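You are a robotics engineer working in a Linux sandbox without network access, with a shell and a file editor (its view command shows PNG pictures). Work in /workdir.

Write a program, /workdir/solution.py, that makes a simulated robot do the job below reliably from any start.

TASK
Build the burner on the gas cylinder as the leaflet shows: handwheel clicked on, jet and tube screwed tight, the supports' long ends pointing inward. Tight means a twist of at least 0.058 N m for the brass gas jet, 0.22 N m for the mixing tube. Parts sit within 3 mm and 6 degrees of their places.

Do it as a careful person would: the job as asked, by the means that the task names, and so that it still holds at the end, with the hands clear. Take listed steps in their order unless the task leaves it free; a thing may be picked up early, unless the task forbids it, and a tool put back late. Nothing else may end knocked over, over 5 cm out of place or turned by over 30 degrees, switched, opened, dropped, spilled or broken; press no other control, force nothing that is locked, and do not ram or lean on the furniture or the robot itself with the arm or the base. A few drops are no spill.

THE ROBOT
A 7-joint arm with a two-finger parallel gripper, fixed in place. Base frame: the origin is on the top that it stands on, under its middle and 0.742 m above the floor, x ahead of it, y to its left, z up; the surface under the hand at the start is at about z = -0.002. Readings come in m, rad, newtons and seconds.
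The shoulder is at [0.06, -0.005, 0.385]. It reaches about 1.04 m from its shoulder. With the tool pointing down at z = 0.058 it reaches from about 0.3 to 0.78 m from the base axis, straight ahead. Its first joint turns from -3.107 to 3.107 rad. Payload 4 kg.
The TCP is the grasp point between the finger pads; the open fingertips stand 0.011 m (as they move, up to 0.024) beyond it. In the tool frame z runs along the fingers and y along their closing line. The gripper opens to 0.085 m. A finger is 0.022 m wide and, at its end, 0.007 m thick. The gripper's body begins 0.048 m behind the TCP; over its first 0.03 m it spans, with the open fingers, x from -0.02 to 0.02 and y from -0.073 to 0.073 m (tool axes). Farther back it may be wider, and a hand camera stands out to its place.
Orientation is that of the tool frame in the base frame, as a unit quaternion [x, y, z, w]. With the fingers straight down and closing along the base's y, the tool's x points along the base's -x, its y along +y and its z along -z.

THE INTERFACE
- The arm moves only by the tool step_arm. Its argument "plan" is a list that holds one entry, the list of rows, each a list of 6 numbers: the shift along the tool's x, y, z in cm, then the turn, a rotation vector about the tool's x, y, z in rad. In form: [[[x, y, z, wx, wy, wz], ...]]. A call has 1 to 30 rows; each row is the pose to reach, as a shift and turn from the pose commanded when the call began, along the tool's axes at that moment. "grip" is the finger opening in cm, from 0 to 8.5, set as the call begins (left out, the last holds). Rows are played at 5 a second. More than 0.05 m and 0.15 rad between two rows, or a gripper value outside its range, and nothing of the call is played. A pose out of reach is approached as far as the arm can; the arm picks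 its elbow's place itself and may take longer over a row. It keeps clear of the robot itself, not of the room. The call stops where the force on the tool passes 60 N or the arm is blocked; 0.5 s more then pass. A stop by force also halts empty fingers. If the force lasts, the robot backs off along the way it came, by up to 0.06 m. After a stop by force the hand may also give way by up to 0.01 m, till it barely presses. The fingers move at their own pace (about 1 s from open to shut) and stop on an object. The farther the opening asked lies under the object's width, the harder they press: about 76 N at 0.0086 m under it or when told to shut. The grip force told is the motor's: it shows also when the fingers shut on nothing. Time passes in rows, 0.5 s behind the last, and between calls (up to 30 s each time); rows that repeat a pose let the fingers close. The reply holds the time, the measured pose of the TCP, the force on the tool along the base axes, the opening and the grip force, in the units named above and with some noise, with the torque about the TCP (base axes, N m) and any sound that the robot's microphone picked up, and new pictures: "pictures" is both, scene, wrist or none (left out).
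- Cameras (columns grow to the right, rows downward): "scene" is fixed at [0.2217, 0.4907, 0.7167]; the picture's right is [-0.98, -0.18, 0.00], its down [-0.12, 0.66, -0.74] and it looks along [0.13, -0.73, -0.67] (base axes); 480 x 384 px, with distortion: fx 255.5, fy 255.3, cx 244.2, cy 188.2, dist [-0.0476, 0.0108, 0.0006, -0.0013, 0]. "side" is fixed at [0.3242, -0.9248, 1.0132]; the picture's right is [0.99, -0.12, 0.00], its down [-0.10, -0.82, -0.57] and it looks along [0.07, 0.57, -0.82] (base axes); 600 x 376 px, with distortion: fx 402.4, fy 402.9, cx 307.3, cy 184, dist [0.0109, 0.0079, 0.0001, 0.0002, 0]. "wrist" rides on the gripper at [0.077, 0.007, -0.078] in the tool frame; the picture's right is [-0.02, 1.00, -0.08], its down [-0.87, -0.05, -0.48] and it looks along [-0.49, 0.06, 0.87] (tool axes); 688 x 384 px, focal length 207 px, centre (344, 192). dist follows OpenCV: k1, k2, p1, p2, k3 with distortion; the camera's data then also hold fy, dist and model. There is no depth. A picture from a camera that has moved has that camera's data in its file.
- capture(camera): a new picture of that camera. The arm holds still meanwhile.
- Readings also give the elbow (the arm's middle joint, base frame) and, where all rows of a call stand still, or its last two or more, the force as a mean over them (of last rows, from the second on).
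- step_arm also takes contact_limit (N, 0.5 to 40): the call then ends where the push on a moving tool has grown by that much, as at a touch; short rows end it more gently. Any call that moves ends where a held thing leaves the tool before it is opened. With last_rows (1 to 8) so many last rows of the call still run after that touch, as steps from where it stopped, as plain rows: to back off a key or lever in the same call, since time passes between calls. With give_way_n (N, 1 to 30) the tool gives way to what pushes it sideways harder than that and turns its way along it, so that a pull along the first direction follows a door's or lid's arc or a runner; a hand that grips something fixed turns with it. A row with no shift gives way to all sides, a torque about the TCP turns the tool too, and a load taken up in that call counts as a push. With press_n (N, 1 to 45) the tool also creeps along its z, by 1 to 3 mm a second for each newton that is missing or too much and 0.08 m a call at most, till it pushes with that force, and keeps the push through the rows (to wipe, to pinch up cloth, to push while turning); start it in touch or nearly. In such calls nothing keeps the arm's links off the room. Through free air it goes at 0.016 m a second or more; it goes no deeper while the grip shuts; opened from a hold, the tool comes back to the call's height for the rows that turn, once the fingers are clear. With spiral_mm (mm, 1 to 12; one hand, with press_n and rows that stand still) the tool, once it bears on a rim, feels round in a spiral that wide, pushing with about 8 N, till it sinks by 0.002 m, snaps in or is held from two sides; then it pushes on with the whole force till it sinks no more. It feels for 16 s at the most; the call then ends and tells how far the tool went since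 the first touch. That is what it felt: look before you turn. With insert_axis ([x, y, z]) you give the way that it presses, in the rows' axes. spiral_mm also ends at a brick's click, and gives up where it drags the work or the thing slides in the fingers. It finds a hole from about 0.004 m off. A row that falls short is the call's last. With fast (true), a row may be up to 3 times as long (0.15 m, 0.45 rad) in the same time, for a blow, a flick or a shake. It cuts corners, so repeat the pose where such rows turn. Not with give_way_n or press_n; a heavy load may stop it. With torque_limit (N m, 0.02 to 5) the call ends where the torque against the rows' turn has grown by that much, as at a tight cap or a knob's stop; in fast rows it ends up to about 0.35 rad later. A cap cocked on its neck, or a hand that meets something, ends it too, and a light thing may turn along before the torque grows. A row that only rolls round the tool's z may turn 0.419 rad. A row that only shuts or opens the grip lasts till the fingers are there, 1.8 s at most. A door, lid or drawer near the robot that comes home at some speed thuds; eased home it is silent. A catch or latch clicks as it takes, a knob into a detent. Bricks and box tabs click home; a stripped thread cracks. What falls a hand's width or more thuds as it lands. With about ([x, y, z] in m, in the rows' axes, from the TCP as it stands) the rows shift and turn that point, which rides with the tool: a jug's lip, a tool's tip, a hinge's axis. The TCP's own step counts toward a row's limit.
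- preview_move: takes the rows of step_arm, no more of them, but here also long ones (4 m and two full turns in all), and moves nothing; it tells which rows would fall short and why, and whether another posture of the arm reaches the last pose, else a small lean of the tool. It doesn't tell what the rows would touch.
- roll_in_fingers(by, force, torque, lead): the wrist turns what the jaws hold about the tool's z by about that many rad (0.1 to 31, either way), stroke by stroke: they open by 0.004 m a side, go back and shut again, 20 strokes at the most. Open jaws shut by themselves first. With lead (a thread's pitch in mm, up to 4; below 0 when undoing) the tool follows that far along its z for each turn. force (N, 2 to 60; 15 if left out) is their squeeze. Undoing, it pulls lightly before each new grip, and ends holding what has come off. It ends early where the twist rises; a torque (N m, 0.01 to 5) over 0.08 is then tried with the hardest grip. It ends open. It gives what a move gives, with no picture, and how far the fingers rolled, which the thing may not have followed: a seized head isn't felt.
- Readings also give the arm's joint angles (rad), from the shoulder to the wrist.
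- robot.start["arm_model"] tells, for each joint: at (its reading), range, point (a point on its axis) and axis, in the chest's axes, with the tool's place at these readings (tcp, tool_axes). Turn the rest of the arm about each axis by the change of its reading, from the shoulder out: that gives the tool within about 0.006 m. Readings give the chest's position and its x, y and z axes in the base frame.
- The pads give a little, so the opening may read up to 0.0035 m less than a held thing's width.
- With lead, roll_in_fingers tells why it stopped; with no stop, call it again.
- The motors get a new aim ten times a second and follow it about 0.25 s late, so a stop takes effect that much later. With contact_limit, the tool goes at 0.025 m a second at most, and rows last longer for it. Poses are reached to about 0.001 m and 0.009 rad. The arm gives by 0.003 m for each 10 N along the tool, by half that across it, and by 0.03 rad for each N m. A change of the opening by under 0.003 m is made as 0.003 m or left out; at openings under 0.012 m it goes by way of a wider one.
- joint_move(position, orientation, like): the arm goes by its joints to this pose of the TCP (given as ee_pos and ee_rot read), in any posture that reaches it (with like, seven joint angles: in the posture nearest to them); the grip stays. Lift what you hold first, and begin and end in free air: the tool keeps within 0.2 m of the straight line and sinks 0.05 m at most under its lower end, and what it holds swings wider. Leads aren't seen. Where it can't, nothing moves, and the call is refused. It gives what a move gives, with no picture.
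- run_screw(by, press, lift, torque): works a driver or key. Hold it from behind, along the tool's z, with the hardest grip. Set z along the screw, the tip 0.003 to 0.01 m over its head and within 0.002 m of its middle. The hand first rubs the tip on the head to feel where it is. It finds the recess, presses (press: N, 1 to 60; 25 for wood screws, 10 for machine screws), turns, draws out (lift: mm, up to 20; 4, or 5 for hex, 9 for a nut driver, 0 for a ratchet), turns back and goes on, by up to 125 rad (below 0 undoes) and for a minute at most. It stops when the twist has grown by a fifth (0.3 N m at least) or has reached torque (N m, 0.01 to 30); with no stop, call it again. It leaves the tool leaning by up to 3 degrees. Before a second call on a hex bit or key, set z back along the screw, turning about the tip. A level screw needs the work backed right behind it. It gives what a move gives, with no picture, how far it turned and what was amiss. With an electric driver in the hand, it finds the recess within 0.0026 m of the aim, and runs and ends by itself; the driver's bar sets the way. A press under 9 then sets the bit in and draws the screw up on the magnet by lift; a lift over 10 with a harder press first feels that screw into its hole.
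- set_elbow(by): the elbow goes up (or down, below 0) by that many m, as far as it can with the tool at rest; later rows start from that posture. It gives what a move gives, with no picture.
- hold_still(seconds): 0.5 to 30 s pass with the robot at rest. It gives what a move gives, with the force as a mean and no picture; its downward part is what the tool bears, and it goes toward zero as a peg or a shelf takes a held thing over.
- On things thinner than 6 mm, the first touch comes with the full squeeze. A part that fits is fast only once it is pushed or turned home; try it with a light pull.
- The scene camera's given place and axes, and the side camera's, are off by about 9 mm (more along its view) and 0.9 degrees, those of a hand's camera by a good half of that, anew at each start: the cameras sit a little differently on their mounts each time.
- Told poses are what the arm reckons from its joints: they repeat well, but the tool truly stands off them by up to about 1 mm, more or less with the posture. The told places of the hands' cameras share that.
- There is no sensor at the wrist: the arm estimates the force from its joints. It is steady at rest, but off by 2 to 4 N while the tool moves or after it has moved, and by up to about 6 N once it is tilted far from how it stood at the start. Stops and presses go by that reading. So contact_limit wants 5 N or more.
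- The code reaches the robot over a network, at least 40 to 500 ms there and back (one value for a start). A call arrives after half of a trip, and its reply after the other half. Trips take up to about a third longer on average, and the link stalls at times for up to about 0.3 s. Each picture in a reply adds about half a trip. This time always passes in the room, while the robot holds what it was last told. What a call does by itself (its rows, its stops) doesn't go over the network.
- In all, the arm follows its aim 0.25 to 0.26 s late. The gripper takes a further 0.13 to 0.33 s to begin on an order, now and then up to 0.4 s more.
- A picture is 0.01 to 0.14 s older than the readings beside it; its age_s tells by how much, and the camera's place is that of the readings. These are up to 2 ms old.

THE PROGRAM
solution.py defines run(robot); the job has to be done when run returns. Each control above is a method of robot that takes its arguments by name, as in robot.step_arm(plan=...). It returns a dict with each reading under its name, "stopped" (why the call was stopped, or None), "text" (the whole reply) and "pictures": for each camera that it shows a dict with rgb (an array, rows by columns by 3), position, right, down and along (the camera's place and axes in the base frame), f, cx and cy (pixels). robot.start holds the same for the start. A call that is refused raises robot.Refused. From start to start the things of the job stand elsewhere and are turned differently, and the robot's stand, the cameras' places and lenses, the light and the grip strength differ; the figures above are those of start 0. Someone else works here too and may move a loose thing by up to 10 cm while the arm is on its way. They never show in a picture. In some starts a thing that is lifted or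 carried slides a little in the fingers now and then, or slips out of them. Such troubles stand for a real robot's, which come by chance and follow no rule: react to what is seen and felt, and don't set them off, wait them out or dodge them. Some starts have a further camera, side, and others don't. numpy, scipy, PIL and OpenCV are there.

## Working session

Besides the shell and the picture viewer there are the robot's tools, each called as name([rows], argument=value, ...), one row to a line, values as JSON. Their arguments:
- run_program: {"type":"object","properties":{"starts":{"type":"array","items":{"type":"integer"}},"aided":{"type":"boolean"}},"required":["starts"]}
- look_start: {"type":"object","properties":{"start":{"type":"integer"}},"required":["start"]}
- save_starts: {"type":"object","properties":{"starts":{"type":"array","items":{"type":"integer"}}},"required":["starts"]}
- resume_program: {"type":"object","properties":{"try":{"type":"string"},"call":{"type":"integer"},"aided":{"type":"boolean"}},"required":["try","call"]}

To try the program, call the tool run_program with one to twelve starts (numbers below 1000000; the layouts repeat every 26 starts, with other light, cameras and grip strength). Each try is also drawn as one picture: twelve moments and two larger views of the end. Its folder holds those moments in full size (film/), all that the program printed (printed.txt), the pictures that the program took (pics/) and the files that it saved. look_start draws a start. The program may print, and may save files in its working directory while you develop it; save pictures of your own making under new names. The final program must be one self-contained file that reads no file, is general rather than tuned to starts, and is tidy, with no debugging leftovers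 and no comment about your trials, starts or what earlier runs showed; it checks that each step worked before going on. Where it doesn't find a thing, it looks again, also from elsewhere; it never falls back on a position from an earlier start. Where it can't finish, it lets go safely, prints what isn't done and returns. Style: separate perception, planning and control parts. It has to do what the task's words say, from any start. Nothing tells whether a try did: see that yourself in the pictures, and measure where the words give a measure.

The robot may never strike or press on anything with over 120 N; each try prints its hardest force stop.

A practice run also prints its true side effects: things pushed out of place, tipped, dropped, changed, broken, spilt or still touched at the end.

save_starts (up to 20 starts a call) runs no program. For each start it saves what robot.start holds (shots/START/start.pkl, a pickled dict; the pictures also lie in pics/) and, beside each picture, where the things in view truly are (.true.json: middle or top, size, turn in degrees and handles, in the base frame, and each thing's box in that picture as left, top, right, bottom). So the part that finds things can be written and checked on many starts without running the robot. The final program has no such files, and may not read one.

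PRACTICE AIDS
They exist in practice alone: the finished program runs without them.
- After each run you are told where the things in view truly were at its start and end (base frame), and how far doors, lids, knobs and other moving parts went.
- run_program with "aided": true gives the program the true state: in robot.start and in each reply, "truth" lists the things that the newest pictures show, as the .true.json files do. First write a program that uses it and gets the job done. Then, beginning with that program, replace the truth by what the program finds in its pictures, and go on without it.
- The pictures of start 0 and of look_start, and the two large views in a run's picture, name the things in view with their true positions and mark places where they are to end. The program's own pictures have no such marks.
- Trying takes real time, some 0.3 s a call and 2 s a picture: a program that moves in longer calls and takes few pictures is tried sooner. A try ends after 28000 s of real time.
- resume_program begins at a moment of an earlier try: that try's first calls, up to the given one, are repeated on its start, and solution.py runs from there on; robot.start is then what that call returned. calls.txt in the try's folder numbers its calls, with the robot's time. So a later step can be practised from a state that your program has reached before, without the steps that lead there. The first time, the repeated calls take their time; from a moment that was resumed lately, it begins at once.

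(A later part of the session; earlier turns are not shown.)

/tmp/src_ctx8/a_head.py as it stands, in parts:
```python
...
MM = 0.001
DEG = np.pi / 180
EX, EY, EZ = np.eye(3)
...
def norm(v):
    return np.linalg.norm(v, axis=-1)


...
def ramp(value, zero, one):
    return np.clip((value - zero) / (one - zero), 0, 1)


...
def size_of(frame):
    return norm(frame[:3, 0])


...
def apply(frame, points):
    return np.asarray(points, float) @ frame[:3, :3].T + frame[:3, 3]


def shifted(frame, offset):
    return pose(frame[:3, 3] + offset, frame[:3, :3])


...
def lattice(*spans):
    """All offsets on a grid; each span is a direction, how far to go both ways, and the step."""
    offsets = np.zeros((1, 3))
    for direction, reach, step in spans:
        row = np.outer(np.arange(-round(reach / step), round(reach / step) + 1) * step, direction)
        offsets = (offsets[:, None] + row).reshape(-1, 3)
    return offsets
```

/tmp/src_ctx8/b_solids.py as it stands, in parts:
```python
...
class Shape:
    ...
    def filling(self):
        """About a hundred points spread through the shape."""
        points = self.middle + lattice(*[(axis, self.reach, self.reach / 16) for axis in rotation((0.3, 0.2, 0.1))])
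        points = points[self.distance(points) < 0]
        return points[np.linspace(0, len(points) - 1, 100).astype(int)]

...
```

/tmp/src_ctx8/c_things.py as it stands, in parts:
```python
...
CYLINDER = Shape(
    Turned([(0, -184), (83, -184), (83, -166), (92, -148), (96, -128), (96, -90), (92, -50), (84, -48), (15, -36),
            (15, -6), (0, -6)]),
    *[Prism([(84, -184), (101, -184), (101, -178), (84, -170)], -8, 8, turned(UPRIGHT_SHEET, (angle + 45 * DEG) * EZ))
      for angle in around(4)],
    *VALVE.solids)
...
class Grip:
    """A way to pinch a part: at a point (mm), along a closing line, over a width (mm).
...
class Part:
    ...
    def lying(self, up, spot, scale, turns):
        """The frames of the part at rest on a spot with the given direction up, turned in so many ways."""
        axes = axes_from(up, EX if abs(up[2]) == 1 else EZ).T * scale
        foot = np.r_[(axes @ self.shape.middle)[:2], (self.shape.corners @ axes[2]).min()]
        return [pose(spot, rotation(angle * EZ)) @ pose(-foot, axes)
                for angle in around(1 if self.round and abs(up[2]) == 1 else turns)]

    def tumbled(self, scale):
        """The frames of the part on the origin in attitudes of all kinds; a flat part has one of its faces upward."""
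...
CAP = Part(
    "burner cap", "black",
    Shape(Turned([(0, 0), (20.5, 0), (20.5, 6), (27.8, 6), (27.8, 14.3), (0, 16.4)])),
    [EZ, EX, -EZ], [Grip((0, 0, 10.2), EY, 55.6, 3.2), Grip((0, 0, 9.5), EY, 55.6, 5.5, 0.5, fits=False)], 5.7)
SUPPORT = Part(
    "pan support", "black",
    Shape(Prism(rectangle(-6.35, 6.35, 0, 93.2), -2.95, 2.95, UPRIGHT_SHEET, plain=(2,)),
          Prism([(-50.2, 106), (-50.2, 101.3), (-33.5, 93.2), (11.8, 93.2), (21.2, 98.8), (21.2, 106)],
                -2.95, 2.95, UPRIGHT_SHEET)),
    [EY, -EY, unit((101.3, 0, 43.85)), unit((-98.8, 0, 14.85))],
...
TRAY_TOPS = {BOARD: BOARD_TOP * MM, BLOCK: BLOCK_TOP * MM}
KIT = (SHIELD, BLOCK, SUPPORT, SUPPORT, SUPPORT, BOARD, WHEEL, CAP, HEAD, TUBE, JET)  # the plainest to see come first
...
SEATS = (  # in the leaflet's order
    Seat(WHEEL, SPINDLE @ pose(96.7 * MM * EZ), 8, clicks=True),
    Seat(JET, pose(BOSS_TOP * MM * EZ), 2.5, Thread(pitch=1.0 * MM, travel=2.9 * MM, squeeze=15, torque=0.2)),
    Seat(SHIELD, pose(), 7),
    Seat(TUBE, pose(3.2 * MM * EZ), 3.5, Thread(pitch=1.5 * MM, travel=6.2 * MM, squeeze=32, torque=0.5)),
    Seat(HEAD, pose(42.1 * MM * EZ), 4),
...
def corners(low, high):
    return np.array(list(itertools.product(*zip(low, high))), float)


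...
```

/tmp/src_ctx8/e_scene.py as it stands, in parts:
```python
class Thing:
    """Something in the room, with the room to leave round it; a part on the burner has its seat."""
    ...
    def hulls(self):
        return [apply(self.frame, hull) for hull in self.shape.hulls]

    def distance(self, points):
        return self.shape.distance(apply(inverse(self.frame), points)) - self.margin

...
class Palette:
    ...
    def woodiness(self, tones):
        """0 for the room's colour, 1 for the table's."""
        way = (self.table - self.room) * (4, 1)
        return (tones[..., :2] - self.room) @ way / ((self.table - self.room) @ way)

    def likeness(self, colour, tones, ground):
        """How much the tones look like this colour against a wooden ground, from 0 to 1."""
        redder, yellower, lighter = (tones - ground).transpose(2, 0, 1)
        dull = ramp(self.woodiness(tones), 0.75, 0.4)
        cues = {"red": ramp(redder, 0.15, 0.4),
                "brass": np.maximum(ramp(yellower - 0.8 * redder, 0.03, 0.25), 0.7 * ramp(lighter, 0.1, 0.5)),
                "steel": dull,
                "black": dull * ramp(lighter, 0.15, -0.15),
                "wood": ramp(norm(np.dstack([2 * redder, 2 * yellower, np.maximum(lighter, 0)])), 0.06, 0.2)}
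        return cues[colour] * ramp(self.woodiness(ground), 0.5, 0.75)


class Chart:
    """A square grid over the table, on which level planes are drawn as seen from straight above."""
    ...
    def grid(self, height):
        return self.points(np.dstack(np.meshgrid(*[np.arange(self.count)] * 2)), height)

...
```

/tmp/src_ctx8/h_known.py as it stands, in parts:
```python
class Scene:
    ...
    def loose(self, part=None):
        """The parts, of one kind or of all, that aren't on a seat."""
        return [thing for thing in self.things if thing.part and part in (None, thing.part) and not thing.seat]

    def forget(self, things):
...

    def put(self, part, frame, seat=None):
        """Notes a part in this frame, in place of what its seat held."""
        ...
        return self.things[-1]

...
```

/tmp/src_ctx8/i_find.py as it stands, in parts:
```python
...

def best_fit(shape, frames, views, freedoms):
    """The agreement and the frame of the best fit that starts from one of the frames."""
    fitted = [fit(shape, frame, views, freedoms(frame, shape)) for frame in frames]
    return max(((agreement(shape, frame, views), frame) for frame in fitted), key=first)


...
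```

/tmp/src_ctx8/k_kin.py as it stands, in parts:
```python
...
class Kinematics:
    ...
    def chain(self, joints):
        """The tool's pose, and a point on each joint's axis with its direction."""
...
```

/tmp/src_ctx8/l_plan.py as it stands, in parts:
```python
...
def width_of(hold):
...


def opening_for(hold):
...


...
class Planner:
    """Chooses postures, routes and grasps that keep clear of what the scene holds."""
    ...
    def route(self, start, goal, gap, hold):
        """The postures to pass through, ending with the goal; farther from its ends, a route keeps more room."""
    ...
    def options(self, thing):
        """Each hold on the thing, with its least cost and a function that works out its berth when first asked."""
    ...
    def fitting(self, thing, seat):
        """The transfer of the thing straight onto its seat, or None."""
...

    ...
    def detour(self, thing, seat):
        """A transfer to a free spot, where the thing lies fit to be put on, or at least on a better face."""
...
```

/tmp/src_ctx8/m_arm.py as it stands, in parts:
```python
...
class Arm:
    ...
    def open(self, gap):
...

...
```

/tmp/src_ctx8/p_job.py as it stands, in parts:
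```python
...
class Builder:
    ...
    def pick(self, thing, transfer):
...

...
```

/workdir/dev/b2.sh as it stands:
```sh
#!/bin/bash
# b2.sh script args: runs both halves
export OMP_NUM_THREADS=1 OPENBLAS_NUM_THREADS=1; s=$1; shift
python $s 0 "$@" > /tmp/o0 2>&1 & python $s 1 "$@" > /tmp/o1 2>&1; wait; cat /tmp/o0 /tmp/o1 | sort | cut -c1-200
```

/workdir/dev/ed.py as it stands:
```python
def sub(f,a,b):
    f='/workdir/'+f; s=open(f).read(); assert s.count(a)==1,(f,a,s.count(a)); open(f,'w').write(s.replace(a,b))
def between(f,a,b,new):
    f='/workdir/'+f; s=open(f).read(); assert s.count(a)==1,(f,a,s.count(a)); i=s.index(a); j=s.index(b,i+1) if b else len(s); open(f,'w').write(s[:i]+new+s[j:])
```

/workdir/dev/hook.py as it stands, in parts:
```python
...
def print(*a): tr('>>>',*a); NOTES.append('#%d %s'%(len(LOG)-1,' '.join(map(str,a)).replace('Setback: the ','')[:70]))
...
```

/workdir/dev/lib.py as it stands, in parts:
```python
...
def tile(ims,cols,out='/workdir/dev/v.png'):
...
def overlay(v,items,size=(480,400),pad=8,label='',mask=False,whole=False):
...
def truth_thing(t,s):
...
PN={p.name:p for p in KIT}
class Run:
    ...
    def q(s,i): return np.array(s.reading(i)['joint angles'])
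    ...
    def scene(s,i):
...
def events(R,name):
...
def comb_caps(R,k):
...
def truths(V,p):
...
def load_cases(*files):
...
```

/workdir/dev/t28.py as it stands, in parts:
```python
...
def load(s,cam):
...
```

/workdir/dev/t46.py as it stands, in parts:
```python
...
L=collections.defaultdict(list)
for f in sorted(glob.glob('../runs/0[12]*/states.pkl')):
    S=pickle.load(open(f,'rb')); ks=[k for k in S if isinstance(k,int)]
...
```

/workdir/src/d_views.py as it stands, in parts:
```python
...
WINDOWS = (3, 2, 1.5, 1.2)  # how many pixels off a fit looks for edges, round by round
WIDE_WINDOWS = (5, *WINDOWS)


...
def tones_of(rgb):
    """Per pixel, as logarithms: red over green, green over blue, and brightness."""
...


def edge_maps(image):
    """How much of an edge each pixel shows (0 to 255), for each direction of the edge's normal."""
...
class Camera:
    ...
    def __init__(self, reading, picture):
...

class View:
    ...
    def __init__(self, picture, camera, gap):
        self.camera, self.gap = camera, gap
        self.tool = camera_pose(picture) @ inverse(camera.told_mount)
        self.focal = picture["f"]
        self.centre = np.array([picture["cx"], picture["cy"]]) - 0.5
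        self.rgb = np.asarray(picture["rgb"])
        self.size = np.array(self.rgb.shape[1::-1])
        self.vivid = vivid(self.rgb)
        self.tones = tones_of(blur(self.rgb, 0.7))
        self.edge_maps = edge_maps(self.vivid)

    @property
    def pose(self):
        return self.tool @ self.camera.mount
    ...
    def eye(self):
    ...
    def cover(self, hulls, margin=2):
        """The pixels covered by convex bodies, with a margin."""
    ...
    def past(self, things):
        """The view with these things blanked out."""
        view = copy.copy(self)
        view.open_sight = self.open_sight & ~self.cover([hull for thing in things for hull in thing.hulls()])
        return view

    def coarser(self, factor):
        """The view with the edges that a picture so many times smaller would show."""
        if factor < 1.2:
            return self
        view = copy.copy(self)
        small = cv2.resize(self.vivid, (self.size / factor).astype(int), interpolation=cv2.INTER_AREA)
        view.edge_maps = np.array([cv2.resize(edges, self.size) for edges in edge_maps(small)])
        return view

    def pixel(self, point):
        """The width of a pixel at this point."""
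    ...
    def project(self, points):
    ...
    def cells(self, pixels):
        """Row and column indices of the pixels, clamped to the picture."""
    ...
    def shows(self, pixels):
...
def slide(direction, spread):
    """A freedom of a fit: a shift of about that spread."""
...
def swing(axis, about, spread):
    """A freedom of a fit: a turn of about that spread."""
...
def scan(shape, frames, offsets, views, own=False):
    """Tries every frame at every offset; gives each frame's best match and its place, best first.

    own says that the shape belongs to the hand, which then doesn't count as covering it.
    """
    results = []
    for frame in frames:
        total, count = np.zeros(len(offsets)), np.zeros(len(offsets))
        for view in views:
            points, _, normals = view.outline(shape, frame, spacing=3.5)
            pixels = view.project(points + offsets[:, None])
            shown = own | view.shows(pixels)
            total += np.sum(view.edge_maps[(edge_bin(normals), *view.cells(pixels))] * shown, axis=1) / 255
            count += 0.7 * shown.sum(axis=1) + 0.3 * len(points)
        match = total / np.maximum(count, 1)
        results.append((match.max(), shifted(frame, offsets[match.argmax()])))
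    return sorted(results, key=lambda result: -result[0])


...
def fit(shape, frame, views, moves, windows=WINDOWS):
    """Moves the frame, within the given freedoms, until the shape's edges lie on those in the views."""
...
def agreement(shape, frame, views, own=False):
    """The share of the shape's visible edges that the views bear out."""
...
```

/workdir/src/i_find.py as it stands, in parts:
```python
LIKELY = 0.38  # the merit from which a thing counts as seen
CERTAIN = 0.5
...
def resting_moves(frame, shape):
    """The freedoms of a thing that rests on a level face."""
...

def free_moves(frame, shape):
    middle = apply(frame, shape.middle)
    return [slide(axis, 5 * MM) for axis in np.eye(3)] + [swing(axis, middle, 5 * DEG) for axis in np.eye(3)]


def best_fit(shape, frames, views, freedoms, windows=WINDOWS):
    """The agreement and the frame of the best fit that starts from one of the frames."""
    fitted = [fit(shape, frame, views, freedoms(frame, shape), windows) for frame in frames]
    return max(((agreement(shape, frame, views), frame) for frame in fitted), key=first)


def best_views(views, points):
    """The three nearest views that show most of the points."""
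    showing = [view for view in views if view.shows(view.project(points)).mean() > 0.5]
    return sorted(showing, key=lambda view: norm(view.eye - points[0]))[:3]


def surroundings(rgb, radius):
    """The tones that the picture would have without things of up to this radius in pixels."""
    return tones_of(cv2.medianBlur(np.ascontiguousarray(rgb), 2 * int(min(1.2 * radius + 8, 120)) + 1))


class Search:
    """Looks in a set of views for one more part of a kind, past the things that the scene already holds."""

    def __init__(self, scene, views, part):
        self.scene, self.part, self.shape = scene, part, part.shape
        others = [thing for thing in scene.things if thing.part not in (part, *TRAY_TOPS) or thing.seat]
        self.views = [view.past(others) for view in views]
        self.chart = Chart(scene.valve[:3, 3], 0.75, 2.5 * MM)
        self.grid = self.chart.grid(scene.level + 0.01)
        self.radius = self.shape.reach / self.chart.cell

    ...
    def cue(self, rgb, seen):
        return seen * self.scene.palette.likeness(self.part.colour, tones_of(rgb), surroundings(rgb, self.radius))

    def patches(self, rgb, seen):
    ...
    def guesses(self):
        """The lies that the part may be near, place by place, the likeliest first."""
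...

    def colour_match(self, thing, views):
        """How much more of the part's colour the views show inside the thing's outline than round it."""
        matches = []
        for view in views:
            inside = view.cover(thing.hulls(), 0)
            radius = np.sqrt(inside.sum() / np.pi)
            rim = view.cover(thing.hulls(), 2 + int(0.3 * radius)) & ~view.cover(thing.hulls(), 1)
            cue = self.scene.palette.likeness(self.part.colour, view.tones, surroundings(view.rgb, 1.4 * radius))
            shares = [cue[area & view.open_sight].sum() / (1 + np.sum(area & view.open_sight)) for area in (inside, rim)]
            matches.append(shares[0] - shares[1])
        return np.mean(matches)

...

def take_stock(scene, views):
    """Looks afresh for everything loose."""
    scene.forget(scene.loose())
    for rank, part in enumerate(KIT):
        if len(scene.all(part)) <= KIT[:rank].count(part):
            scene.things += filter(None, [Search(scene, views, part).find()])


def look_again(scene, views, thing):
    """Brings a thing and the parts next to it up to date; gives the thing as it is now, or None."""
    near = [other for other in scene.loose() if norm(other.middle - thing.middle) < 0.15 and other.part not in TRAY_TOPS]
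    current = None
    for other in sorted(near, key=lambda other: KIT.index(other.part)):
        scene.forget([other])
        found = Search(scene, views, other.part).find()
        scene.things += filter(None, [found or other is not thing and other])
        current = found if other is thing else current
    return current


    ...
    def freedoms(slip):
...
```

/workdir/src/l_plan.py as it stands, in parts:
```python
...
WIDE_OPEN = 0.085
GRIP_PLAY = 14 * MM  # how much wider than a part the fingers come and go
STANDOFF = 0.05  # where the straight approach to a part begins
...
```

View /workdir/dev/v.png

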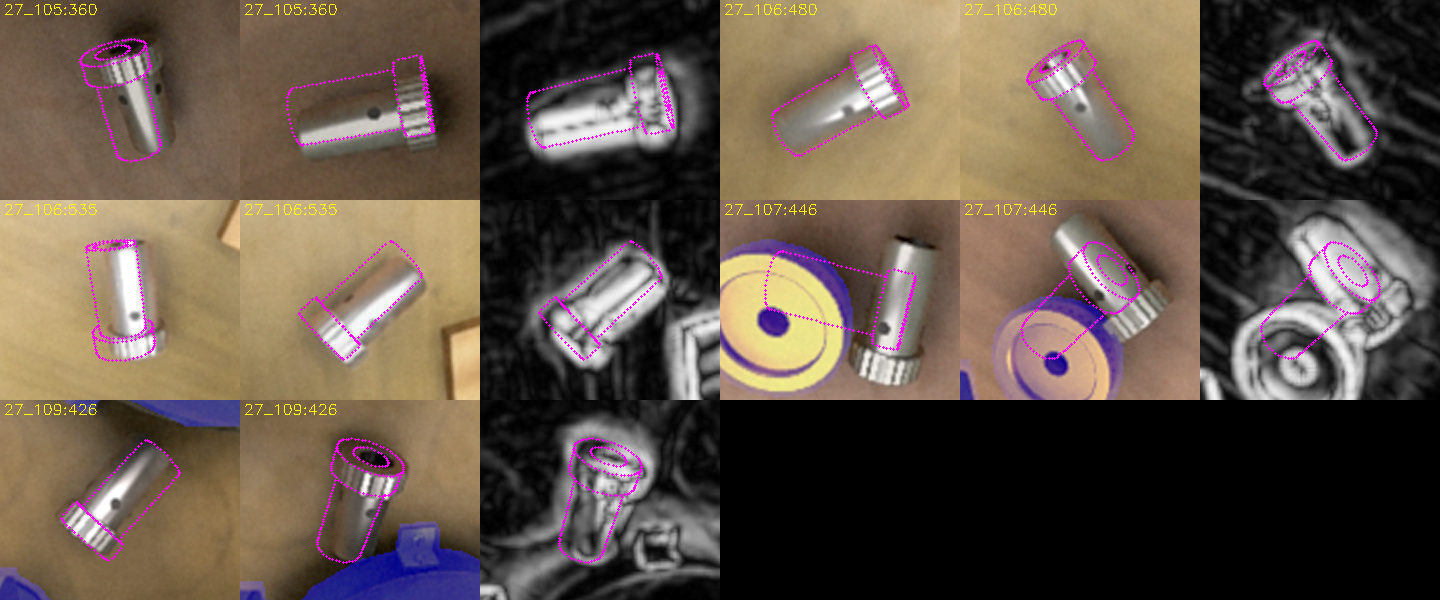

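```bash
cd /workdir/dev && python - <<'E'
from ed import *
between('src/i_find.py','''    def colour_match(self, thing, views):''','''def take_stock''','''    def attune(self, view, pixel, step):
        """The view made fit for a scan in such steps: with coarser edges, and tinted where it has the part's colour."""
        attuned = view.coarser(step / pixel / 1.3)
        ground = surroundings(view.rgb, 1.2 * self.shape.reach / pixel)
        attuned.tint = view.open_sight * self.scene.palette.likeness(self.part.colour, view.tones, ground)
        return attuned

    def views_on(self, points, step):
        """The nearest views that show most of the points, made fit for a scan in such steps."""
        showing = [view for view in self.views if view.shows(view.project(points)).mean() > 0.5]
        nearest = sorted(showing, key=lambda view: view.pixel(points[0]))[:4 if self.perch else 3]
        return [self.attune(view, 1.25 ** round(np.log(view.pixel(points[0])) / np.log(1.25)), step) for view in nearest]

    def rate(self, frame, views):
        """How well the views bear out the part's edges and colour in this frame, and the thing that it then is."""
        sunk = self.scene.level - apply(frame, self.shape.corners)[:, 2].min()
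        if sunk > 2.5 * MM or np.mean(self.scene.distance(apply(frame, self.shape.filling)) < MM) > 0.4:
            return 0.0, None
        thing = Thing(self.shape, shifted(frame, max(sunk, 0) * EZ), part=self.part)
        colour = np.mean([tint_contrast(thing, view) for view in views])
        return 0.7 * agreement(self.shape, frame, views) + 0.3 * colour, thing

    def match(self, frames):
        """The rating of the part near one of these frames; it may lean a little."""
        points, step = apply(frames[0], self.shape.filling), min(0.07 * self.shape.reach, 2.5 * MM)
        views = self.views_on(points, step)
        if not views:
            return 0.0, None
        step, reach = max(step, 1.3 * views[0].pixel(points[0])), 7 * MM + 0.5 * self.shape.reach
        scanned = scan(self.shape, frames, lattice((EX, reach, step), (EY, reach, step)), views)
        fitted = [fit(self.shape, frame, views, resting_moves(frame, self.shape)) for _, frame in scanned[:4]]
        merit, thing = max((self.rate(frame, views) for frame in fitted), key=first)
        leaning = thing and self.rate(fit(self.shape, thing.frame, views, free_moves(thing.frame, self.shape)), views)
        return leaning if leaning and leaning[0] > merit + 0.07 else (merit, thing)

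    def match_tumbled(self, middle, reach):
        """The rating of the part in any attitude, at rest on whatever is within this reach of the middle."""
        shape, step = self.shape, min(0.13 * self.shape.reach, 6 * MM)
        chart = Chart(middle, reach + shape.reach, 2 * MM)
        relief = self.scene.relief(chart.grid(self.scene.level + 0.35))
        spots = lattice((EX, reach, step), (EY, reach, step))
        spots = spots[norm(spots) < reach] + middle * (1, 1, 0)
        views, tries = self.views_on(spots + middle[2] * EZ, step), []
        for frame in self.part.tumbled(size_of(self.scene.valve)) if views else ():
            body = apply(frame, np.vstack([shape.corners[::2], shape.filling[::2]]))
            rises = np.max(relief[chart.cells(spots[:, None] + body)] - body[:, 2], axis=1)
            tries += scan(shape, [frame], spots + np.outer(rises, EZ), views)
        fitted = [fit(shape, frame, views, free_moves(frame, shape, 2), (7, 5, 4, *WINDOWS))
                  for _, frame in sorted(tries, key=first)[-20:]]
        return max([(0.0, None)] + [self.rate(frame, views) for frame in fitted], key=first)

    def find(self, last_seen=None):
        """The thing, or None."""
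        best = (LIKELY, None)
        for lies in itertools.chain([self.lies(last_seen.middle)] if last_seen else [], self.guesses()):
            best = max(best, *map(self.match, lies), key=first)
            if best[0] > CERTAIN:
                break
        return best[1]


''')
between('src/i_find.py','''def best_views(''','''def surroundings''','''def tint_contrast(thing, view):
    """How much more of a tint the view has inside the thing's outline than round it."""
    inside = view.cover(thing.hulls(), 0)
    rim = view.cover(thing.hulls(), 2 + int(0.3 * np.sqrt(inside.sum() / np.pi))) & ~view.cover(thing.hulls(), 1)
    return view.tint[inside].sum() / (1 + inside.sum()) - view.tint[rim].sum() / (1 + np.sum(rim & view.open_sight))


''')
sub('src/i_find.py','''def best_fit(shape, frames, views, freedoms, windows=WINDOWS):''','''def best_fit(shape, frames, views, freedoms):''')
sub('src/i_find.py','''freedoms(frame, shape), windows) for frame in frames]''','''freedoms(frame, shape)) for frame in frames]''')
sub('src/i_find.py','''def free_moves(frame, shape):
    middle = apply(frame, shape.middle)
    return [slide(axis, 5 * MM) for axis in np.eye(3)] + [swing(axis, middle, 5 * DEG) for axis in np.eye(3)]''','''def free_moves(frame, shape, leeway=1):
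    middle = apply(frame, shape.middle)
    return [leeway * move for axis in np.eye(3) for move in (slide(axis, 5 * MM), swing(axis, middle, 5 * DEG))]''')
sub('src/i_find.py','''    def __init__(self, scene, views, part):
        self.scene, self.part, self.shape = scene, part, part.shape
        others = [thing for thing in scene.things if thing.part not in (part, *TRAY_TOPS) or thing.seat]
        self.views = [view.past(others) for view in views]
''','''    def __init__(self, scene, views, part, perch=None):
        self.scene, self.part, self.shape, self.perch = scene, part, part.shape, perch
        others = [thing for thing in scene.things if thing.part not in (part, *TRAY_TOPS) or thing.seat]
        self.views = views if perch else [view.past(others) for view in views]
        self.attune = functools.cache(self.attune)
''')
sub('src/i_find.py','''        return seen * self.scene.palette.likeness(self.part.colour, tones_of(rgb), surroundings(rgb, self.radius))
''','''        """For each cell, how much it looks like the part's colour on a wooden ground."""
        palette, ground = self.scene.palette, surroundings(rgb, self.radius)
        return seen * palette.likeness(self.part.colour, tones_of(rgb), ground) * ramp(palette.woodiness(ground), 0.5, 0.75)
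''')
sub('src/e_scene.py','''        return cues[colour] * ramp(self.woodiness(ground), 0.5, 0.75)''','''        return cues[colour]''')
sub('src/e_scene.py','''against a wooden ground, from''','''against the ground, from''')
sub('src/e_scene.py','''dull = ramp(self.woodiness(tones), 0.75, 0.4)''','''dull = ramp(self.woodiness(tones), 0.75, 0.4) * ramp(self.woodiness(tones), -1.5, -1)''')
sub('src/d_views.py','''WIDE_WINDOWS = (5, *WINDOWS)
''','')
sub('src/d_views.py','''        if factor < 1.2:
            return self
        view = copy.copy(self)
        small = cv2.resize(self.vivid, (self.size / factor).astype(int), interpolation=cv2.INTER_AREA)
        view.edge_maps = np.array([cv2.resize(edges, self.size) for edges in edge_maps(small)])
''','''        view = copy.copy(self)
        if factor > 1.2:
            small = cv2.resize(self.vivid, (self.size / factor).astype(int), interpolation=cv2.INTER_AREA)
            view.edge_maps = np.array([cv2.resize(edges, self.size) for edges in edge_maps(small)])
''')
sub('src/d_views.py','''        self.edge_maps = edge_maps(self.vivid)

''','''        self.edge_maps = edge_maps(self.vivid)
        self.tint = None  # in a search: how much each pixel has of the colour that is looked for

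''')
sub('src/d_views.py','''        total, count = np.zeros(len(offsets)), np.zeros(len(offsets))
''','''        total, count, filled = np.zeros((3, len(offsets)))
''')
sub('src/d_views.py','''        match = total / np.maximum(count, 1)
''','''            if view.tint is not None:
                pixels = view.project(apply(frame, shape.filling[::3]) + offsets[:, None])
                filled += view.tint[view.cells(pixels)].mean(axis=1) / len(views)
        match = total / np.maximum(count, 1) + 0.4 * filled
''')
E
cat > t59.py <<'E'
from lib import *
# woodiness of the cylinder and of black/steel parts
for i,(name,make,P,T) in enumerate(load_cases('/tmp/la25.pk')):
    if P not in (CAP,): continue
    sc,V=make(); tt=truth_thing(T,size_of(sc.valve)); o=[]
    for v in V:
        px=v.project(apply(tt.frame,P.shape.filling)); w=sc.palette.woodiness(v.tones[v.cells(px)])
        px=v.project(apply(sc.valve,CYLINDER.filling)); px=px[v.shows(px)]; c=sc.palette.woodiness(v.tones[v.cells(px)])
        o+=['%.1f/%s'%(np.median(w),'%.1f'%np.median(c) if len(c)>20 else '-')]
    print(name[3:],*o,end=' | ')
E
python t59.py; echo; ./b2.sh t55.py /tmp/la27.pk
```

```text
78:228 0.1/- 0.1/- | 80:211 0.2/- 0.2/- | 81:217 0.3/- 0.3/- | 84:223 0.0/- 0.0/0.1 | 86:254 0.2/- 0.2/0.3 | 87:230 -0.0/-0.2 -0.0/- | 88:235 0.1/-0.4 0.1/-0.4 | 94:259 -0.0/- -0.0/- | 95:269 0.3/0.2 0.3/- | 98:247 0.1/- 0.1/- | 99:384 0.2/-0.0 0.2/-0.0 | 99:436 0.2/-0.0 0.2/-0.0 | 100:213 0.0/-0.3 -0.0/-0.4 | 101:284 0.1/- 0.1/- | 103:291 -0.2/- -0.2/- | 67:269 -0.0/- -0.0/- | 81:202 0.3/- 0.3/- | 97:250 -0.0/- -0.0/- | 
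27_104:249 gas jet [ 0.621 -0.301  0.008] tilt 90 clar 0.71 NONE
27_104:848 pan support [ 0.488 -0.048  0.001] tilt 90 clar 0.71 ag 0.51 err 241.5 tilt 90
27_105:360 mixing tube [ 0.44  -0.33   0.012] tilt 94 clar 0.67 ag 0.36 err 0.3 tilt 94
27_105:695 pan support [ 0.471 -0.321  0.012] tilt 66 clar 0.67 ag 0.57 err 28.8 tilt 90
27_105:737 pan support [ 0.44  -0.329  0.007] tilt 90 clar 0.67 ag 0.53 err 26.2 tilt 90
27_105:803 pan support [ 0.506 -0.498  0.002] tilt 90 clar 0.67 ag 0.48 err 249.8 tilt 90
27_106:554 mixing tube [0.55  0.011 0.006] tilt 94 clar 0.64 NONE
27_106:834 pan support [ 0.293 -0.67   0.025] tilt 86 clar 0.64 NONE
27_106:970 pan support [ 0.414 -0.667  0.025] tilt 86 clar 0.64 ag 0.44 err 124.7 tilt 85
27_107:446 mixing tube [0.609 0.318 0.007] tilt 94 clar 0.66 NONE
27_107:645 pan support [0.068 0.3   0.005] tilt 100 clar 0.66 ag 0.48 err 5.6 tilt 92
27_108:564 mixing tube [ 0.28  -0.204  0.008] tilt 94 clar 0.63 NONE
49 mean t 3.1
50 mean t 2.4
```

```bash
cd /workdir/dev && python - <<'E'
from ed import *
sub('src/e_scene.py',''' * ramp(self.woodiness(tones), -1.5, -1)''','')
E
cat > t58.py <<'E'
from lib import *
ims=[]
for name,make,P,T in load_cases(sys.argv[1]):
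    if name[3:] not in sys.argv[2:]: continue
    sc,V=make(); s=Search(sc,V,P); tt=truth_thing(T,size_of(sc.valve)); print(name)
    bv=s.views_on(apply(tt.frame,P.shape.filling),.002)
    for n,L in enumerate([s.lies(tt.middle)]+list(s.guesses())):
        m,th=max(map(s.match,L),key=first)
        print('   g %.0f:'%(norm(apply(L[0][0],P.shape.middle)-tt.middle)/MM),th and '%.2f ag %.2f col %.2f off %.0f'%(m,agreement(P.shape,th.frame,bv),np.mean([tint_contrast(th,v) for v in bv]),norm(th.middle-tt.middle)/MM),end='')
        if n==0: best=th or tt
    print()
    for v in bv: ims.append(overlay(v,[(P.shape,best.frame)],(240,200),pad=30,label=name,mask=True))
    c=copy.copy(v); c.rgb=np.dstack([255*v.tint]*3).astype(np.uint8); ims+=[overlay(c,[(P.shape,best.frame)],(240,200),pad=30)]
tile(ims,6)
E
python t58.py /tmp/la27.pk 106:554 107:446 108:564 106:834
```

```text
27_106:554
   g 0: 0.34 ag 0.23 col 0.60 off 1   g 10: 0.36 ag 0.26 col 0.60 off 5   g 260: 0.29 ag 0.30 col 0.14 off 244   g 328: 0.20 ag 0.22 col 0.07 off 306   g 116: 0.08 ag 0.05 col 0.13 off 117
27_106:834
   g 30: 0.43 ag 0.49 col 0.29 off 14   g 68: 0.19 ag 0.22 col 0.12 off 39   g 148: 0.28 ag 0.29 col 0.26 off 135   g 64: 0.32 ag 0.32 col 0.31 off 9   g 494: 0.23 ag 0.16 col 0.20 off 499   g 412: 0.35 ag 0.37 col 0.13 off 447
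27_107:446
   g 1: 0.43 ag 0.33 col 0.65 off 5   g 15: 0.26 ag 0.23 col 0.32 off 14
27_108:564
   g 1: 0.38 ag 0.31 col 0.51 off 2   g 289: 0.36 ag 0.23 col 0.34 off 283   g 12: 0.34 ag 0.27 col 0.50 off 4
```

View /workdir/dev/v.png

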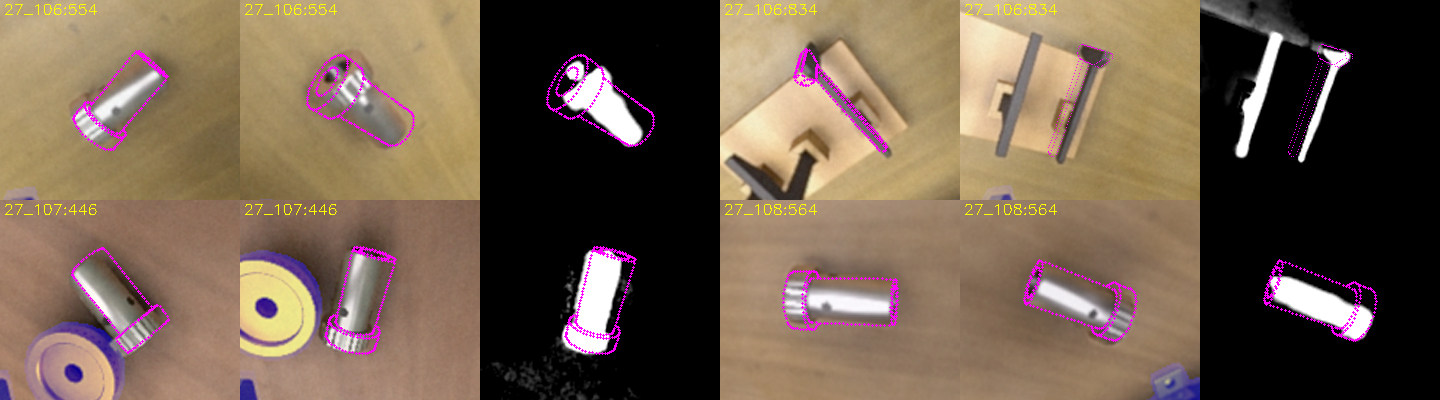

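```bash
cd /workdir/dev && python - <<'E'
from ed import *
between('src/i_find.py','''    def find(self, last_seen=None):''','''def take_stock''','''    def find(self, best=(0.0, None)):
        """The thing that is rated best, or None; a rating that is already at hand may be given."""
        guesses = self.guesses()
        while best[0] < CERTAIN and (lies := next(guesses, None)):
            best = max(best, *map(self.match, lies), key=first)
        return best[1] if best[0] > LIKELY else None

    def find_again(self, thing):
        """The same, for a part that was seen before; less proof is needed where it was then."""
        merit, found = max(self.match([thing.frame]), *map(self.match, self.lies(thing.middle)), key=first)
        if merit < 0.75 * self.scene.clarity:
            tumbled = self.match_tumbled(thing.middle, 0.01 + 0.3 * self.shape.reach)
            merit, found = tumbled if tumbled[0] > merit + 0.07 else (merit, found)
        return self.find((merit + 0.06, found))


''')
sub('src/i_find.py','''        found = Search(scene, views, other.part).find()
''','''        found = Search(scene, views, other.part).find_again(other)
''')
E
cat > t60.py <<'E'
from lib import *
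# comb benchmark: t60.py half glob : for each take_stock after the survey, the parts that the truth shows on the table but that aren't found
n=0; T0=time.time()
for f in sorted(sum([glob.glob(f'../runs/{g}/states.pkl') for g in sys.argv[2:]],[])):
    R=Run(f.split('/')[2]); last=[]
    for k,l in events(R,'take_stock'):
        ks=[x for x in R.keys if x<=k]
        if not ks: continue
        caps=[i for i in comb_caps(R,k) if i>1]; key=sorted({(t['name'],*np.round(t['centre'],2)) for i in caps for t in R.L[i][2].get('truth') or []})
        if last.count(key)>=2: continue
        last.append(key); n+=1
        if n%2!=int(sys.argv[1]): continue
        sc=R.scene(k); V=[R.view(i) for i in caps]; TT=[(P,t) for P in set(KIT) for t in truths(V,P)]
        sc.forget([x for x in sc.things if x.seat and not any(P is x.part and norm(x.middle-t['centre'])<.015 for P,t in TT)])
        t0=time.time(); take_stock(sc,V); o=[]
        for P,t in TT:
            if -.05<t['centre'][2]<.1 and not any(norm(x.middle-t['centre'])<.02 for x in sc.loose(P)): o.append('MISS %s %s t%d'%(P.name,np.round(t['centre'],3),t['tilt']))
        for x in sc.loose():
            if not any(P is x.part and norm(x.middle-t['centre'])<.02 for P,t in TT): o.append('FALSE %s %s'%(x.part.name,x.middle.round(2)))
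        if o: print(R.d[1:].replace('start','')+':%d'%k,'%.0fs'%(time.time()-t0),*o,flush=True)
print('z',n,time.time()-T0)
E
timeout 3000 ./b2.sh t60.py '027*' '02[56]*'
```

```text
Still running in the background as job /tmp/bash_jobs.1000/386a6c9a58f1 (pid 10127).
```

```bash
cd /workdir/dev && cat > t61.py <<'E'
from lib import *
# planner Monte-Carlo: parts dropped along their carry: t61.py half n parts...
rng=np.random.default_rng(int(sys.argv[1])); N=int(sys.argv[2]); PS=[globals()[p] for p in sys.argv[3:]]
runs={}
for f in sorted(glob.glob('../runs/0[12]*/states.pkl')): runs[int(f.split('start')[1].split('/')[0])%26]=f.split('/')[2]
fails=[]; cnt=collections.Counter()
for lay,d in sorted(runs.items())[int(sys.argv[1])::2]:
    R=Run(d)
    if not R.keys: continue
    for P in PS:
        seat=[s for s in SEATS if s.part is P][0]
        for n in range(N):
            sc=R.scene(R.keys[0]); pl=Planner(R.kin,sc); s=size_of(sc.valve)
            for st in SEATS[:SEATS.index(seat)]: sc.forget(sc.loose(st.part)[:1]); sc.put(st.part,sc.valve@st.frame,st)
            if not sc.loose(P): break
            src=sc.loose(P)[0]; sc.forget([src])
            while True:
                u=rng.random(); spot=src.middle*(1-u)+u*apply(sc.valve,seat.frame[:3,3])+rng.normal(0,.06,3); spot[2]=sc.level
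                up=P.rests[rng.integers(2 if P is SUPPORT else 3) if rng.random()<.7 or P is SUPPORT else 0]; fr=P.lying(up,spot,s,72); fr=fr[rng.integers(len(fr))]
                keep=sc.things[2].margin; sc.things[2].margin=0; dd=sc.distance(apply(fr,np.vstack([P.shape.corners,P.shape.filling]))).min(); sc.things[2].margin=keep
                if dd>0: break
            th=sc.put(P,fr); t0=time.time(); tf=pl.fitting(th,seat); kind='direct'
            if not tf: tf=pl.detour(th,seat); kind='detour' if tf else 'none'
            if tf:
                try:
                    pl.route(R.q(0),tf.pick.free,opening_for(tf.hold),None); sc.forget([th]); pl.route(tf.pick.loaded,tf.place.loaded,width_of(tf.hold),tf.hold)
                except Setback: kind='noroute'
            cnt[P.name,kind]+=1
            if kind in('none','noroute'):
                near=min([t for t in sc.things if t is not th],key=lambda t:t.distance(apply(fr,P.shape.filling)).min())
                print(P.name,d[1:].replace('start',''),kind,th.middle.round(2),'up',np.round(up,1),'rv %.0f'%(norm((th.middle-sc.valve[:3,3])[:2])/MM),near.part.name if near.part else sc.things.index(near),'%.0f'%(dd/MM),flush=True); fails.append((d,P.name,fr))
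pickle.dump(fails,open(f'/tmp/mc{sys.argv[1]}.pk','wb')); print('z',dict(cnt))
E
echo
```

```text
(no output)
```

```bash
cat /tmp/o0 /tmp/o1 | sort | cut -c1-220
```

```text
25_88:352 35s MISS pan support [ 0.4   -0.073  0.062] t3
25_95:60 101s MISS pan support [0.174 0.231 0.055] t3 MISS pan support [0.232 0.328 0.055] t3
25_97:304 28s FALSE gas jet [-0.05  0.38  0.01]
25_97:328 30s FALSE gas jet [0.35 0.51 0.01]
26_103:33 65s MISS mixing tube [ 0.365 -0.388  0.011] t94
26_66:112 39s MISS gas jet [0.404 0.446 0.006] t98 FALSE gas jet [0.07 0.37 0.02]
26_66:132 33s MISS gas jet [0.404 0.446 0.006] t98
27_104:228 49s MISS gas jet [ 0.621 -0.301  0.008] t90
27_104:280 69s MISS gas jet [ 0.621 -0.301  0.008] t90
27_104:382 31s FALSE wind shield [ 0.54 -0.28  0.01] FALSE slotted block [ 0.33 -0.07  0.02] FALSE pan support [ 0.28 -0.11  0.06] FALSE pan support [ 0.36 -0.02  0.06] FALSE pan support [ 0.32 -0.06  0.06] FALSE parts b
27_104:477 38s MISS pan support [ 0.32  -0.065  0.064] t3
27_105:486 28s FALSE slotted block [0.58 0.44 0.02] FALSE pan support [0.62 0.4  0.06] FALSE pan support [0.56 0.49 0.06] FALSE pan support [0.59 0.45 0.06] FALSE parts board [0.38 0.06 0.01] FALSE burner cap [ 0.49 -0.1
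27_106:1043 66s MISS pan support [ 0.414 -0.667  0.025] t86
27_106:1115 59s MISS pan support [ 0.414 -0.667  0.025] t86
27_106:274 76s MISS pan support [ 0.293 -0.673  0.059] t3 FALSE slotted block [ 0.35 -0.66  0.01] FALSE pan support [ 0.34 -0.76  0.01]
27_106:425 25s FALSE wind shield [ 0.22 -0.08  0.01] FALSE slotted block [ 0.35 -0.66  0.01] FALSE pan support [ 0.35 -0.67  0.06] FALSE pan support [ 0.41 -0.67  0.06] FALSE pan support [ 0.29 -0.67  0.06] FALSE parts b
27_106:912 87s MISS gas jet [ 0.445 -0.298 -0.001] t90 MISS pan support [ 0.414 -0.667  0.025] t86
27_106:965 89s MISS pan support [ 0.293 -0.67   0.025] t86
```

```bash
cat /tmp/o0 /tmp/o1 | sort | grep -v "^2[56]\|^27_10[456]" | cut -c1-200; cat /tmp/bash_jobs.1000/386a6c9a58f1/rc; ps aux | grep t60 | head -3
```

```text
27_107:276 25s FALSE wind shield [0.26 0.5  0.01] FALSE slotted block [0.02 0.35 0.01] FALSE pan support [0.02 0.41 0.06] FALSE pan support [0.01 0.35 0.06] FALSE pan support [-0.    0.29  0.06] FALSE
27_108:69 244s MISS pan support [ 0.288 -0.008  0.059] t3 MISS pan support [0.32  0.038 0.059] t3 FALSE pan support [0.55 0.37 0.01] FALSE pan support [0.54 0.38 0.02]
27_108:954 58s FALSE pan support [0.35 0.48 0.01]
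27_109:721 25s FALSE slotted block [ 0.28 -0.15  0.01] FALSE pan support [ 0.27 -0.14  0.06] FALSE pan support [ 0.22 -0.17  0.06] FALSE pan support [ 0.32 -0.11  0.06] FALSE parts board [ 0.55 -0.46 
z 100 1952.149299621582
0
agent    10681  0.0  0.0   4320  2684 ?        S    08:58   0:00 grep t60
```

```bash
cd /workdir/dev; tail -n 2 /tmp/o0 /tmp/o1 | cut -c1-150; cat /tmp/bash_jobs.1000/386a6c9a58f1/stderr | head -3; timeout 560 ./b2.sh t61.py 4 SUPPORT
```

```text
==> /tmp/o0 <==
27_109:721 25s FALSE slotted block [ 0.28 -0.15  0.01] FALSE pan support [ 0.27 -0.14  0.06] FALSE pan support [ 0.22 -0.17  0.06] FALSE pan support [
z 100 1952.149299621582

==> /tmp/o1 <==
27_106:1043 66s MISS pan support [ 0.414 -0.667  0.025] t86
27_107:276 25s FALSE wind shield [0.26 0.5  0.01] FALSE slotted block [0.02 0.35 0.01] FALSE pan support [0.02 0.41 0.06] FALSE pan support [0.01 0.35
./b2.sh: line 4: 10134 Killed                     python $s 1 "$@" > /tmp/o1 2>&1
pan support 22_63 none [ 0.39 -0.08 -0.  ] up [0. 1. 0.] rv 100 1 4
pan support 23_76 none [ 0.31 -0.22  0.  ] up [-0. -1. -0.] rv 169 1 8
pan support 23_76 none [ 0.35 -0.31  0.  ] up [0. 1. 0.] rv 131 1 7
pan support 24_64 noroute [0.43 0.09 0.  ] up [0. 1. 0.] rv 125 1 9
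pan support 25_84 none [ 0.13  0.2  -0.  ] up [-0. -1. -0.] rv 269 slotted block 10
pan support 25_84 none [ 0.17  0.26 -0.  ] up [0. 1. 0.] rv 209 slotted block 5
pan support 25_84 noroute [ 0.32  0.14 -0.  ] up [-0. -1. -0.] rv 152 1 11
pan support 25_86 none [0.13 0.19 0.  ] up [-0. -1. -0.] rv 191 0 55
pan support 25_86 none [0.15 0.28 0.  ] up [-0. -1. -0.] rv 218 slotted block 34
pan support 25_94 none [ 0.3  -0.48 -0.  ] up [-0. -1. -0.] rv 100 1 5
pan support 25_95 none [ 0.34  0.2  -0.01] up [0. 1. 0.] rv 97 1 9
pan support 25_98 none [0.43 0.03 0.  ] up [-0. -1. -0.] rv 126 1 0
pan support 25_99 none [ 0.15  0.18 -0.  ] up [0. 1. 0.] rv 167 1 48
pan support 25_99 none [ 0.3   0.23 -0.  ] up [-0. -1. -0.] rv 109 1 11
pan support 26_100 none [ 0.48 -0.45 -0.01] up [-0. -1. -0.] rv 173 slotted block 17
pan support 26_101 none [ 0.11 -0.17 -0.01] up [0. 1. 0.] rv 317 slotted block 21
pan support 26_101 none [ 0.17 -0.1  -0.01] up [0. 1. 0.] rv 340 slotted block 19
pan support 26_66 none [ 0.14  0.17 -0.  ] up [-0. -1. -0.] rv 175 1 21
pan support 26_66 none [ 0.17  0.26 -0.  ] up [-0. -1. -0.] rv 134 slotted block 17
pan support 26_66 none [ 0.18  0.28 -0.  ] up [-0. -1. -0.] rv 133 slotted block 18
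pan support 26_66 none [ 0.21  0.26 -0.  ] up [-0. -1. -0.] rv 97 1 9
pan support 26_67 none [ 0.42 -0.14 -0.01] up [0. 1. 0.] rv 143 slotted block 5
pan support 26_67 none [ 0.43 -0.11 -0.01] up [0. 1. 0.] rv 156 slotted block 6
pan support 26_67 none [ 0.59 -0.38 -0.01] up [0. 1. 0.] rv 167 1 13
pan support 26_67 none [ 0.67 -0.26 -0.01] up [0. 1. 0.] rv 132 1 26
pan support 26_97 none [ 0.09  0.41 -0.  ] up [0. 1. 0.] rv 110 slotted block 2
pan support 27_104 none [ 0.25 -0.08  0.  ] up [-0. -1. -0.] rv 186 slotted block 2
pan support 27_107 none [ 0.1   0.34 -0.  ] up [-0. -1. -0.] rv 139 slotted block 6
pan support 27_107 none [ 0.16  0.23 -0.  ] up [-0. -1. -0.] rv 99 1 8
pan support 27_107 none [-0.03  0.43 -0.  ] up [-0. -1. -0.] rv 292 slotted block 2
pan support 27_108 none [ 0.33 -0.04 -0.  ] up [0. 1. 0.] rv 134 slotted block 6
pan support 27_108 none [ 0.4  -0.01 -0.  ] up [-0. -1. -0.] rv 117 1 3
pan support 27_109 none [ 0.38 -0.24 -0.  ] up [0. 1. 0.] rv 111 1 3
pan support 27_109 none [ 0.39 -0.18 -0.  ] up [0. 1. 0.] rv 164 2 7
z {('pan support', 'direct'): 12, ('pan support', 'none'): 16, ('pan support', 'detour'): 22, ('pan support', 'noroute'): 2}
z {('pan support', 'direct'): 7, ('pan support', 'detour'): 29, ('pan support', 'none'): 16}
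```

```bash
cd /workdir/dev; python - <<'E'
from ed import *
between('src/i_find.py','''    def attune(self, view, pixel, step):''','''    def rate(self''','''    def attune(self, view, point, step):
        """The view made fit for a scan in such steps: with coarser edges, and tinted where it has the part's colour."""
        pixel = 1.25 ** round(np.log(view.pixel(point)) / np.log(1.25))
        if (view, pixel, step) not in self.attuned:
            attuned = self.attuned[view, pixel, step] = view.coarser(step / pixel / 1.3)
            ground = surroundings(view.rgb, 1.2 * self.shape.reach / pixel)
            attuned.tint = view.open_sight * self.scene.palette.likeness(self.part.colour, view.tones, ground)
        return self.attuned[view, pixel, step]

    def views_on(self, points, step):
        """The nearest views that show most of the points, made fit for a scan in such steps."""
        showing = [view for view in self.views if view.shows(view.project(points)).mean() > 0.5]
        nearest = sorted(showing, key=lambda view: view.pixel(points[0]))[:4 if self.perch else 3]
        return [self.attune(view, points[0], step) for view in nearest]

''')
sub('src/i_find.py','''        self.attune = functools.cache(self.attune)
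''','''        self.attuned = {}
''')
E
cp /tmp/mc0.pk /tmp/sup0.pk; cp /tmp/mc1.pk /tmp/sup1.pk
cat >> lib.py <<'E'
def mc_cases(f):
    R=None
    for d,pn,fr in pickle.load(open(f,'rb')):
        if R is None or R.d!=d: R=Run(d)
        P=PN[pn]; seat=[s for s in SEATS if s.part is P][0]; sc=R.scene(R.keys[0])
        for st in SEATS[:SEATS.index(seat)]: sc.forget(sc.loose(st.part)[:1]); sc.put(st.part,sc.valve@st.frame,st)
        sc.forget(sc.loose(P)[:1]); yield R,sc,Planner(R.kin,sc),sc.put(P,fr),seat
E
cat > t62.py <<'E'
from lib import *
base=list(SUPPORT.grips)
more=[Grip((0,0,z),EX,12.7,2.2,2,fits=False) for z in (8,26,45,80)]+[Grip((-42,0,101.5),EZ,9,2.2,2,fits=False),Grip((19,0,101.5),EZ,9,2.2,2,fits=False)]
skew=[Grip((0,0,z),EX+s*EZ,12.7,2.2,2,fits=False,skew=10) for z in (14,45,72) for s in (-.45,.45)]+[Grip((-30,0,100),EZ+s*EX,12.7,2.2,2,fits=False,skew=10) for s in (-.45,.45)]
for R,sc,pl,th,seat in mc_cases(f'/tmp/sup{sys.argv[1]}.pk'):
    o=[]
    for g,play in ((base,14),(more,14),(skew,14),(base+more,6),(skew,6)):
        SUPPORT.grips=g; pl.options.__globals__['GRIP_PLAY']=play*MM
        o.append(sum(bool(b()) for _,h,b in pl.options(th)))
    print(R.d[1:].replace('start',''),th.middle.round(2),'r %.2f rv %.0f'%(norm(th.middle[:2]),norm((th.middle-sc.valve[:3,3])[:2])/MM),o,flush=True)
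E
timeout 560 ./b2.sh t62.py
```

```text
22_63 [ 0.39 -0.08 -0.  ] r 0.40 rv 100 [0, 0, 1, 0, 1]
23_76 [ 0.31 -0.22  0.  ] r 0.38 rv 169 [0, 5, 6, 4, 13]
23_76 [ 0.35 -0.31  0.  ] r 0.47 rv 131 [4, 2, 11, 6, 11]
24_64 [0.43 0.09 0.  ] r 0.44 rv 125 [1, 11, 20, 13, 20]
25_84 [ 0.13  0.2  -0.  ] r 0.23 rv 269 [0, 1, 0, 1, 0]
25_84 [ 0.17  0.26 -0.  ] r 0.31 rv 209 [0, 10, 0, 17, 0]
25_84 [ 0.32  0.14 -0.  ] r 0.35 rv 152 [4, 16, 21, 20, 19]
25_86 [0.13 0.19 0.  ] r 0.24 rv 191 [0, 7, 14, 7, 12]
25_86 [0.15 0.28 0.  ] r 0.32 rv 218 [3, 8, 40, 11, 37]
25_94 [ 0.3  -0.48 -0.  ] r 0.57 rv 100 [0, 0, 0, 0, 0]
25_95 [ 0.34  0.2  -0.01] r 0.40 rv 97 [0, 1, 3, 1, 3]
25_98 [0.43 0.03 0.  ] r 0.44 rv 126 [0, 0, 3, 0, 2]
25_99 [ 0.15  0.18 -0.  ] r 0.24 rv 167 [0, 0, 3, 0, 2]
25_99 [ 0.3   0.23 -0.  ] r 0.38 rv 109 [1, 4, 2, 5, 2]
26_100 [ 0.48 -0.45 -0.01] r 0.66 rv 173 [0, 8, 15, 8, 13]
26_101 [ 0.11 -0.17 -0.01] r 0.20 rv 317 [4, 10, 27, 12, 27]
26_101 [ 0.17 -0.1  -0.01] r 0.20 rv 340 [0, 2, 7, 4, 7]
26_66 [ 0.14  0.17 -0.  ] r 0.22 rv 175 [0, 0, 0, 0, 0]
26_66 [ 0.17  0.26 -0.  ] r 0.31 rv 134 [0, 0, 1, 0, 1]
26_66 [ 0.18  0.28 -0.  ] r 0.33 rv 133 [0, 0, 5, 0, 5]
26_66 [ 0.21  0.26 -0.  ] r 0.33 rv 97 [0, 0, 0, 0, 0]
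26_67 [ 0.42 -0.14 -0.01] r 0.44 rv 143 [0, 0, 7, 0, 6]
26_67 [ 0.43 -0.11 -0.01] r 0.44 rv 156 [0, 0, 0, 0, 0]
26_67 [ 0.59 -0.38 -0.01] r 0.70 rv 167 [2, 14, 33, 16, 26]
26_67 [ 0.67 -0.26 -0.01] r 0.72 rv 132 [0, 8, 2, 8, 0]
26_97 [ 0.09  0.41 -0.  ] r 0.42 rv 110 [0, 0, 3, 5, 5]
27_104 [ 0.25 -0.08  0.  ] r 0.27 rv 186 [0, 0, 0, 0, 0]
27_107 [ 0.1   0.34 -0.  ] r 0.35 rv 139 [2, 0, 8, 2, 7]
27_107 [ 0.16  0.23 -0.  ] r 0.28 rv 99 [0, 0, 0, 0, 0]
27_107 [-0.03  0.43 -0.  ] r 0.43 rv 292 [10, 15, 19, 28, 25]
27_108 [ 0.33 -0.04 -0.  ] r 0.34 rv 134 [0, 0, 0, 0, 0]
27_108 [ 0.4  -0.01 -0.  ] r 0.40 rv 117 [0, 0, 2, 0, 1]
27_109 [ 0.38 -0.24 -0.  ] r 0.45 rv 111 [0, 0, 5, 0, 5]
27_109 [ 0.39 -0.18 -0.  ] r 0.43 rv 164 [1, 1, 6, 2, 4]
```

```bash
cd /workdir/dev; timeout 1700 ./b2.sh t61.py 3 WHEEL JET TUBE HEAD CAP SHIELD > /tmp/mc.txt; cp /tmp/mc0.pk /tmp/oth0.pk; cp /tmp/mc1.pk /tmp/oth1.pk; sed 's/  */ /g; s/\[ /[/g' /tmp/mc.txt; tail -qn1 /tmp/o0 /tmp/o1 | tr -d "'()"
```

```text
Still running in the background as job /tmp/bash_jobs.1000/cf5d950f7323 (pid 10845).
```

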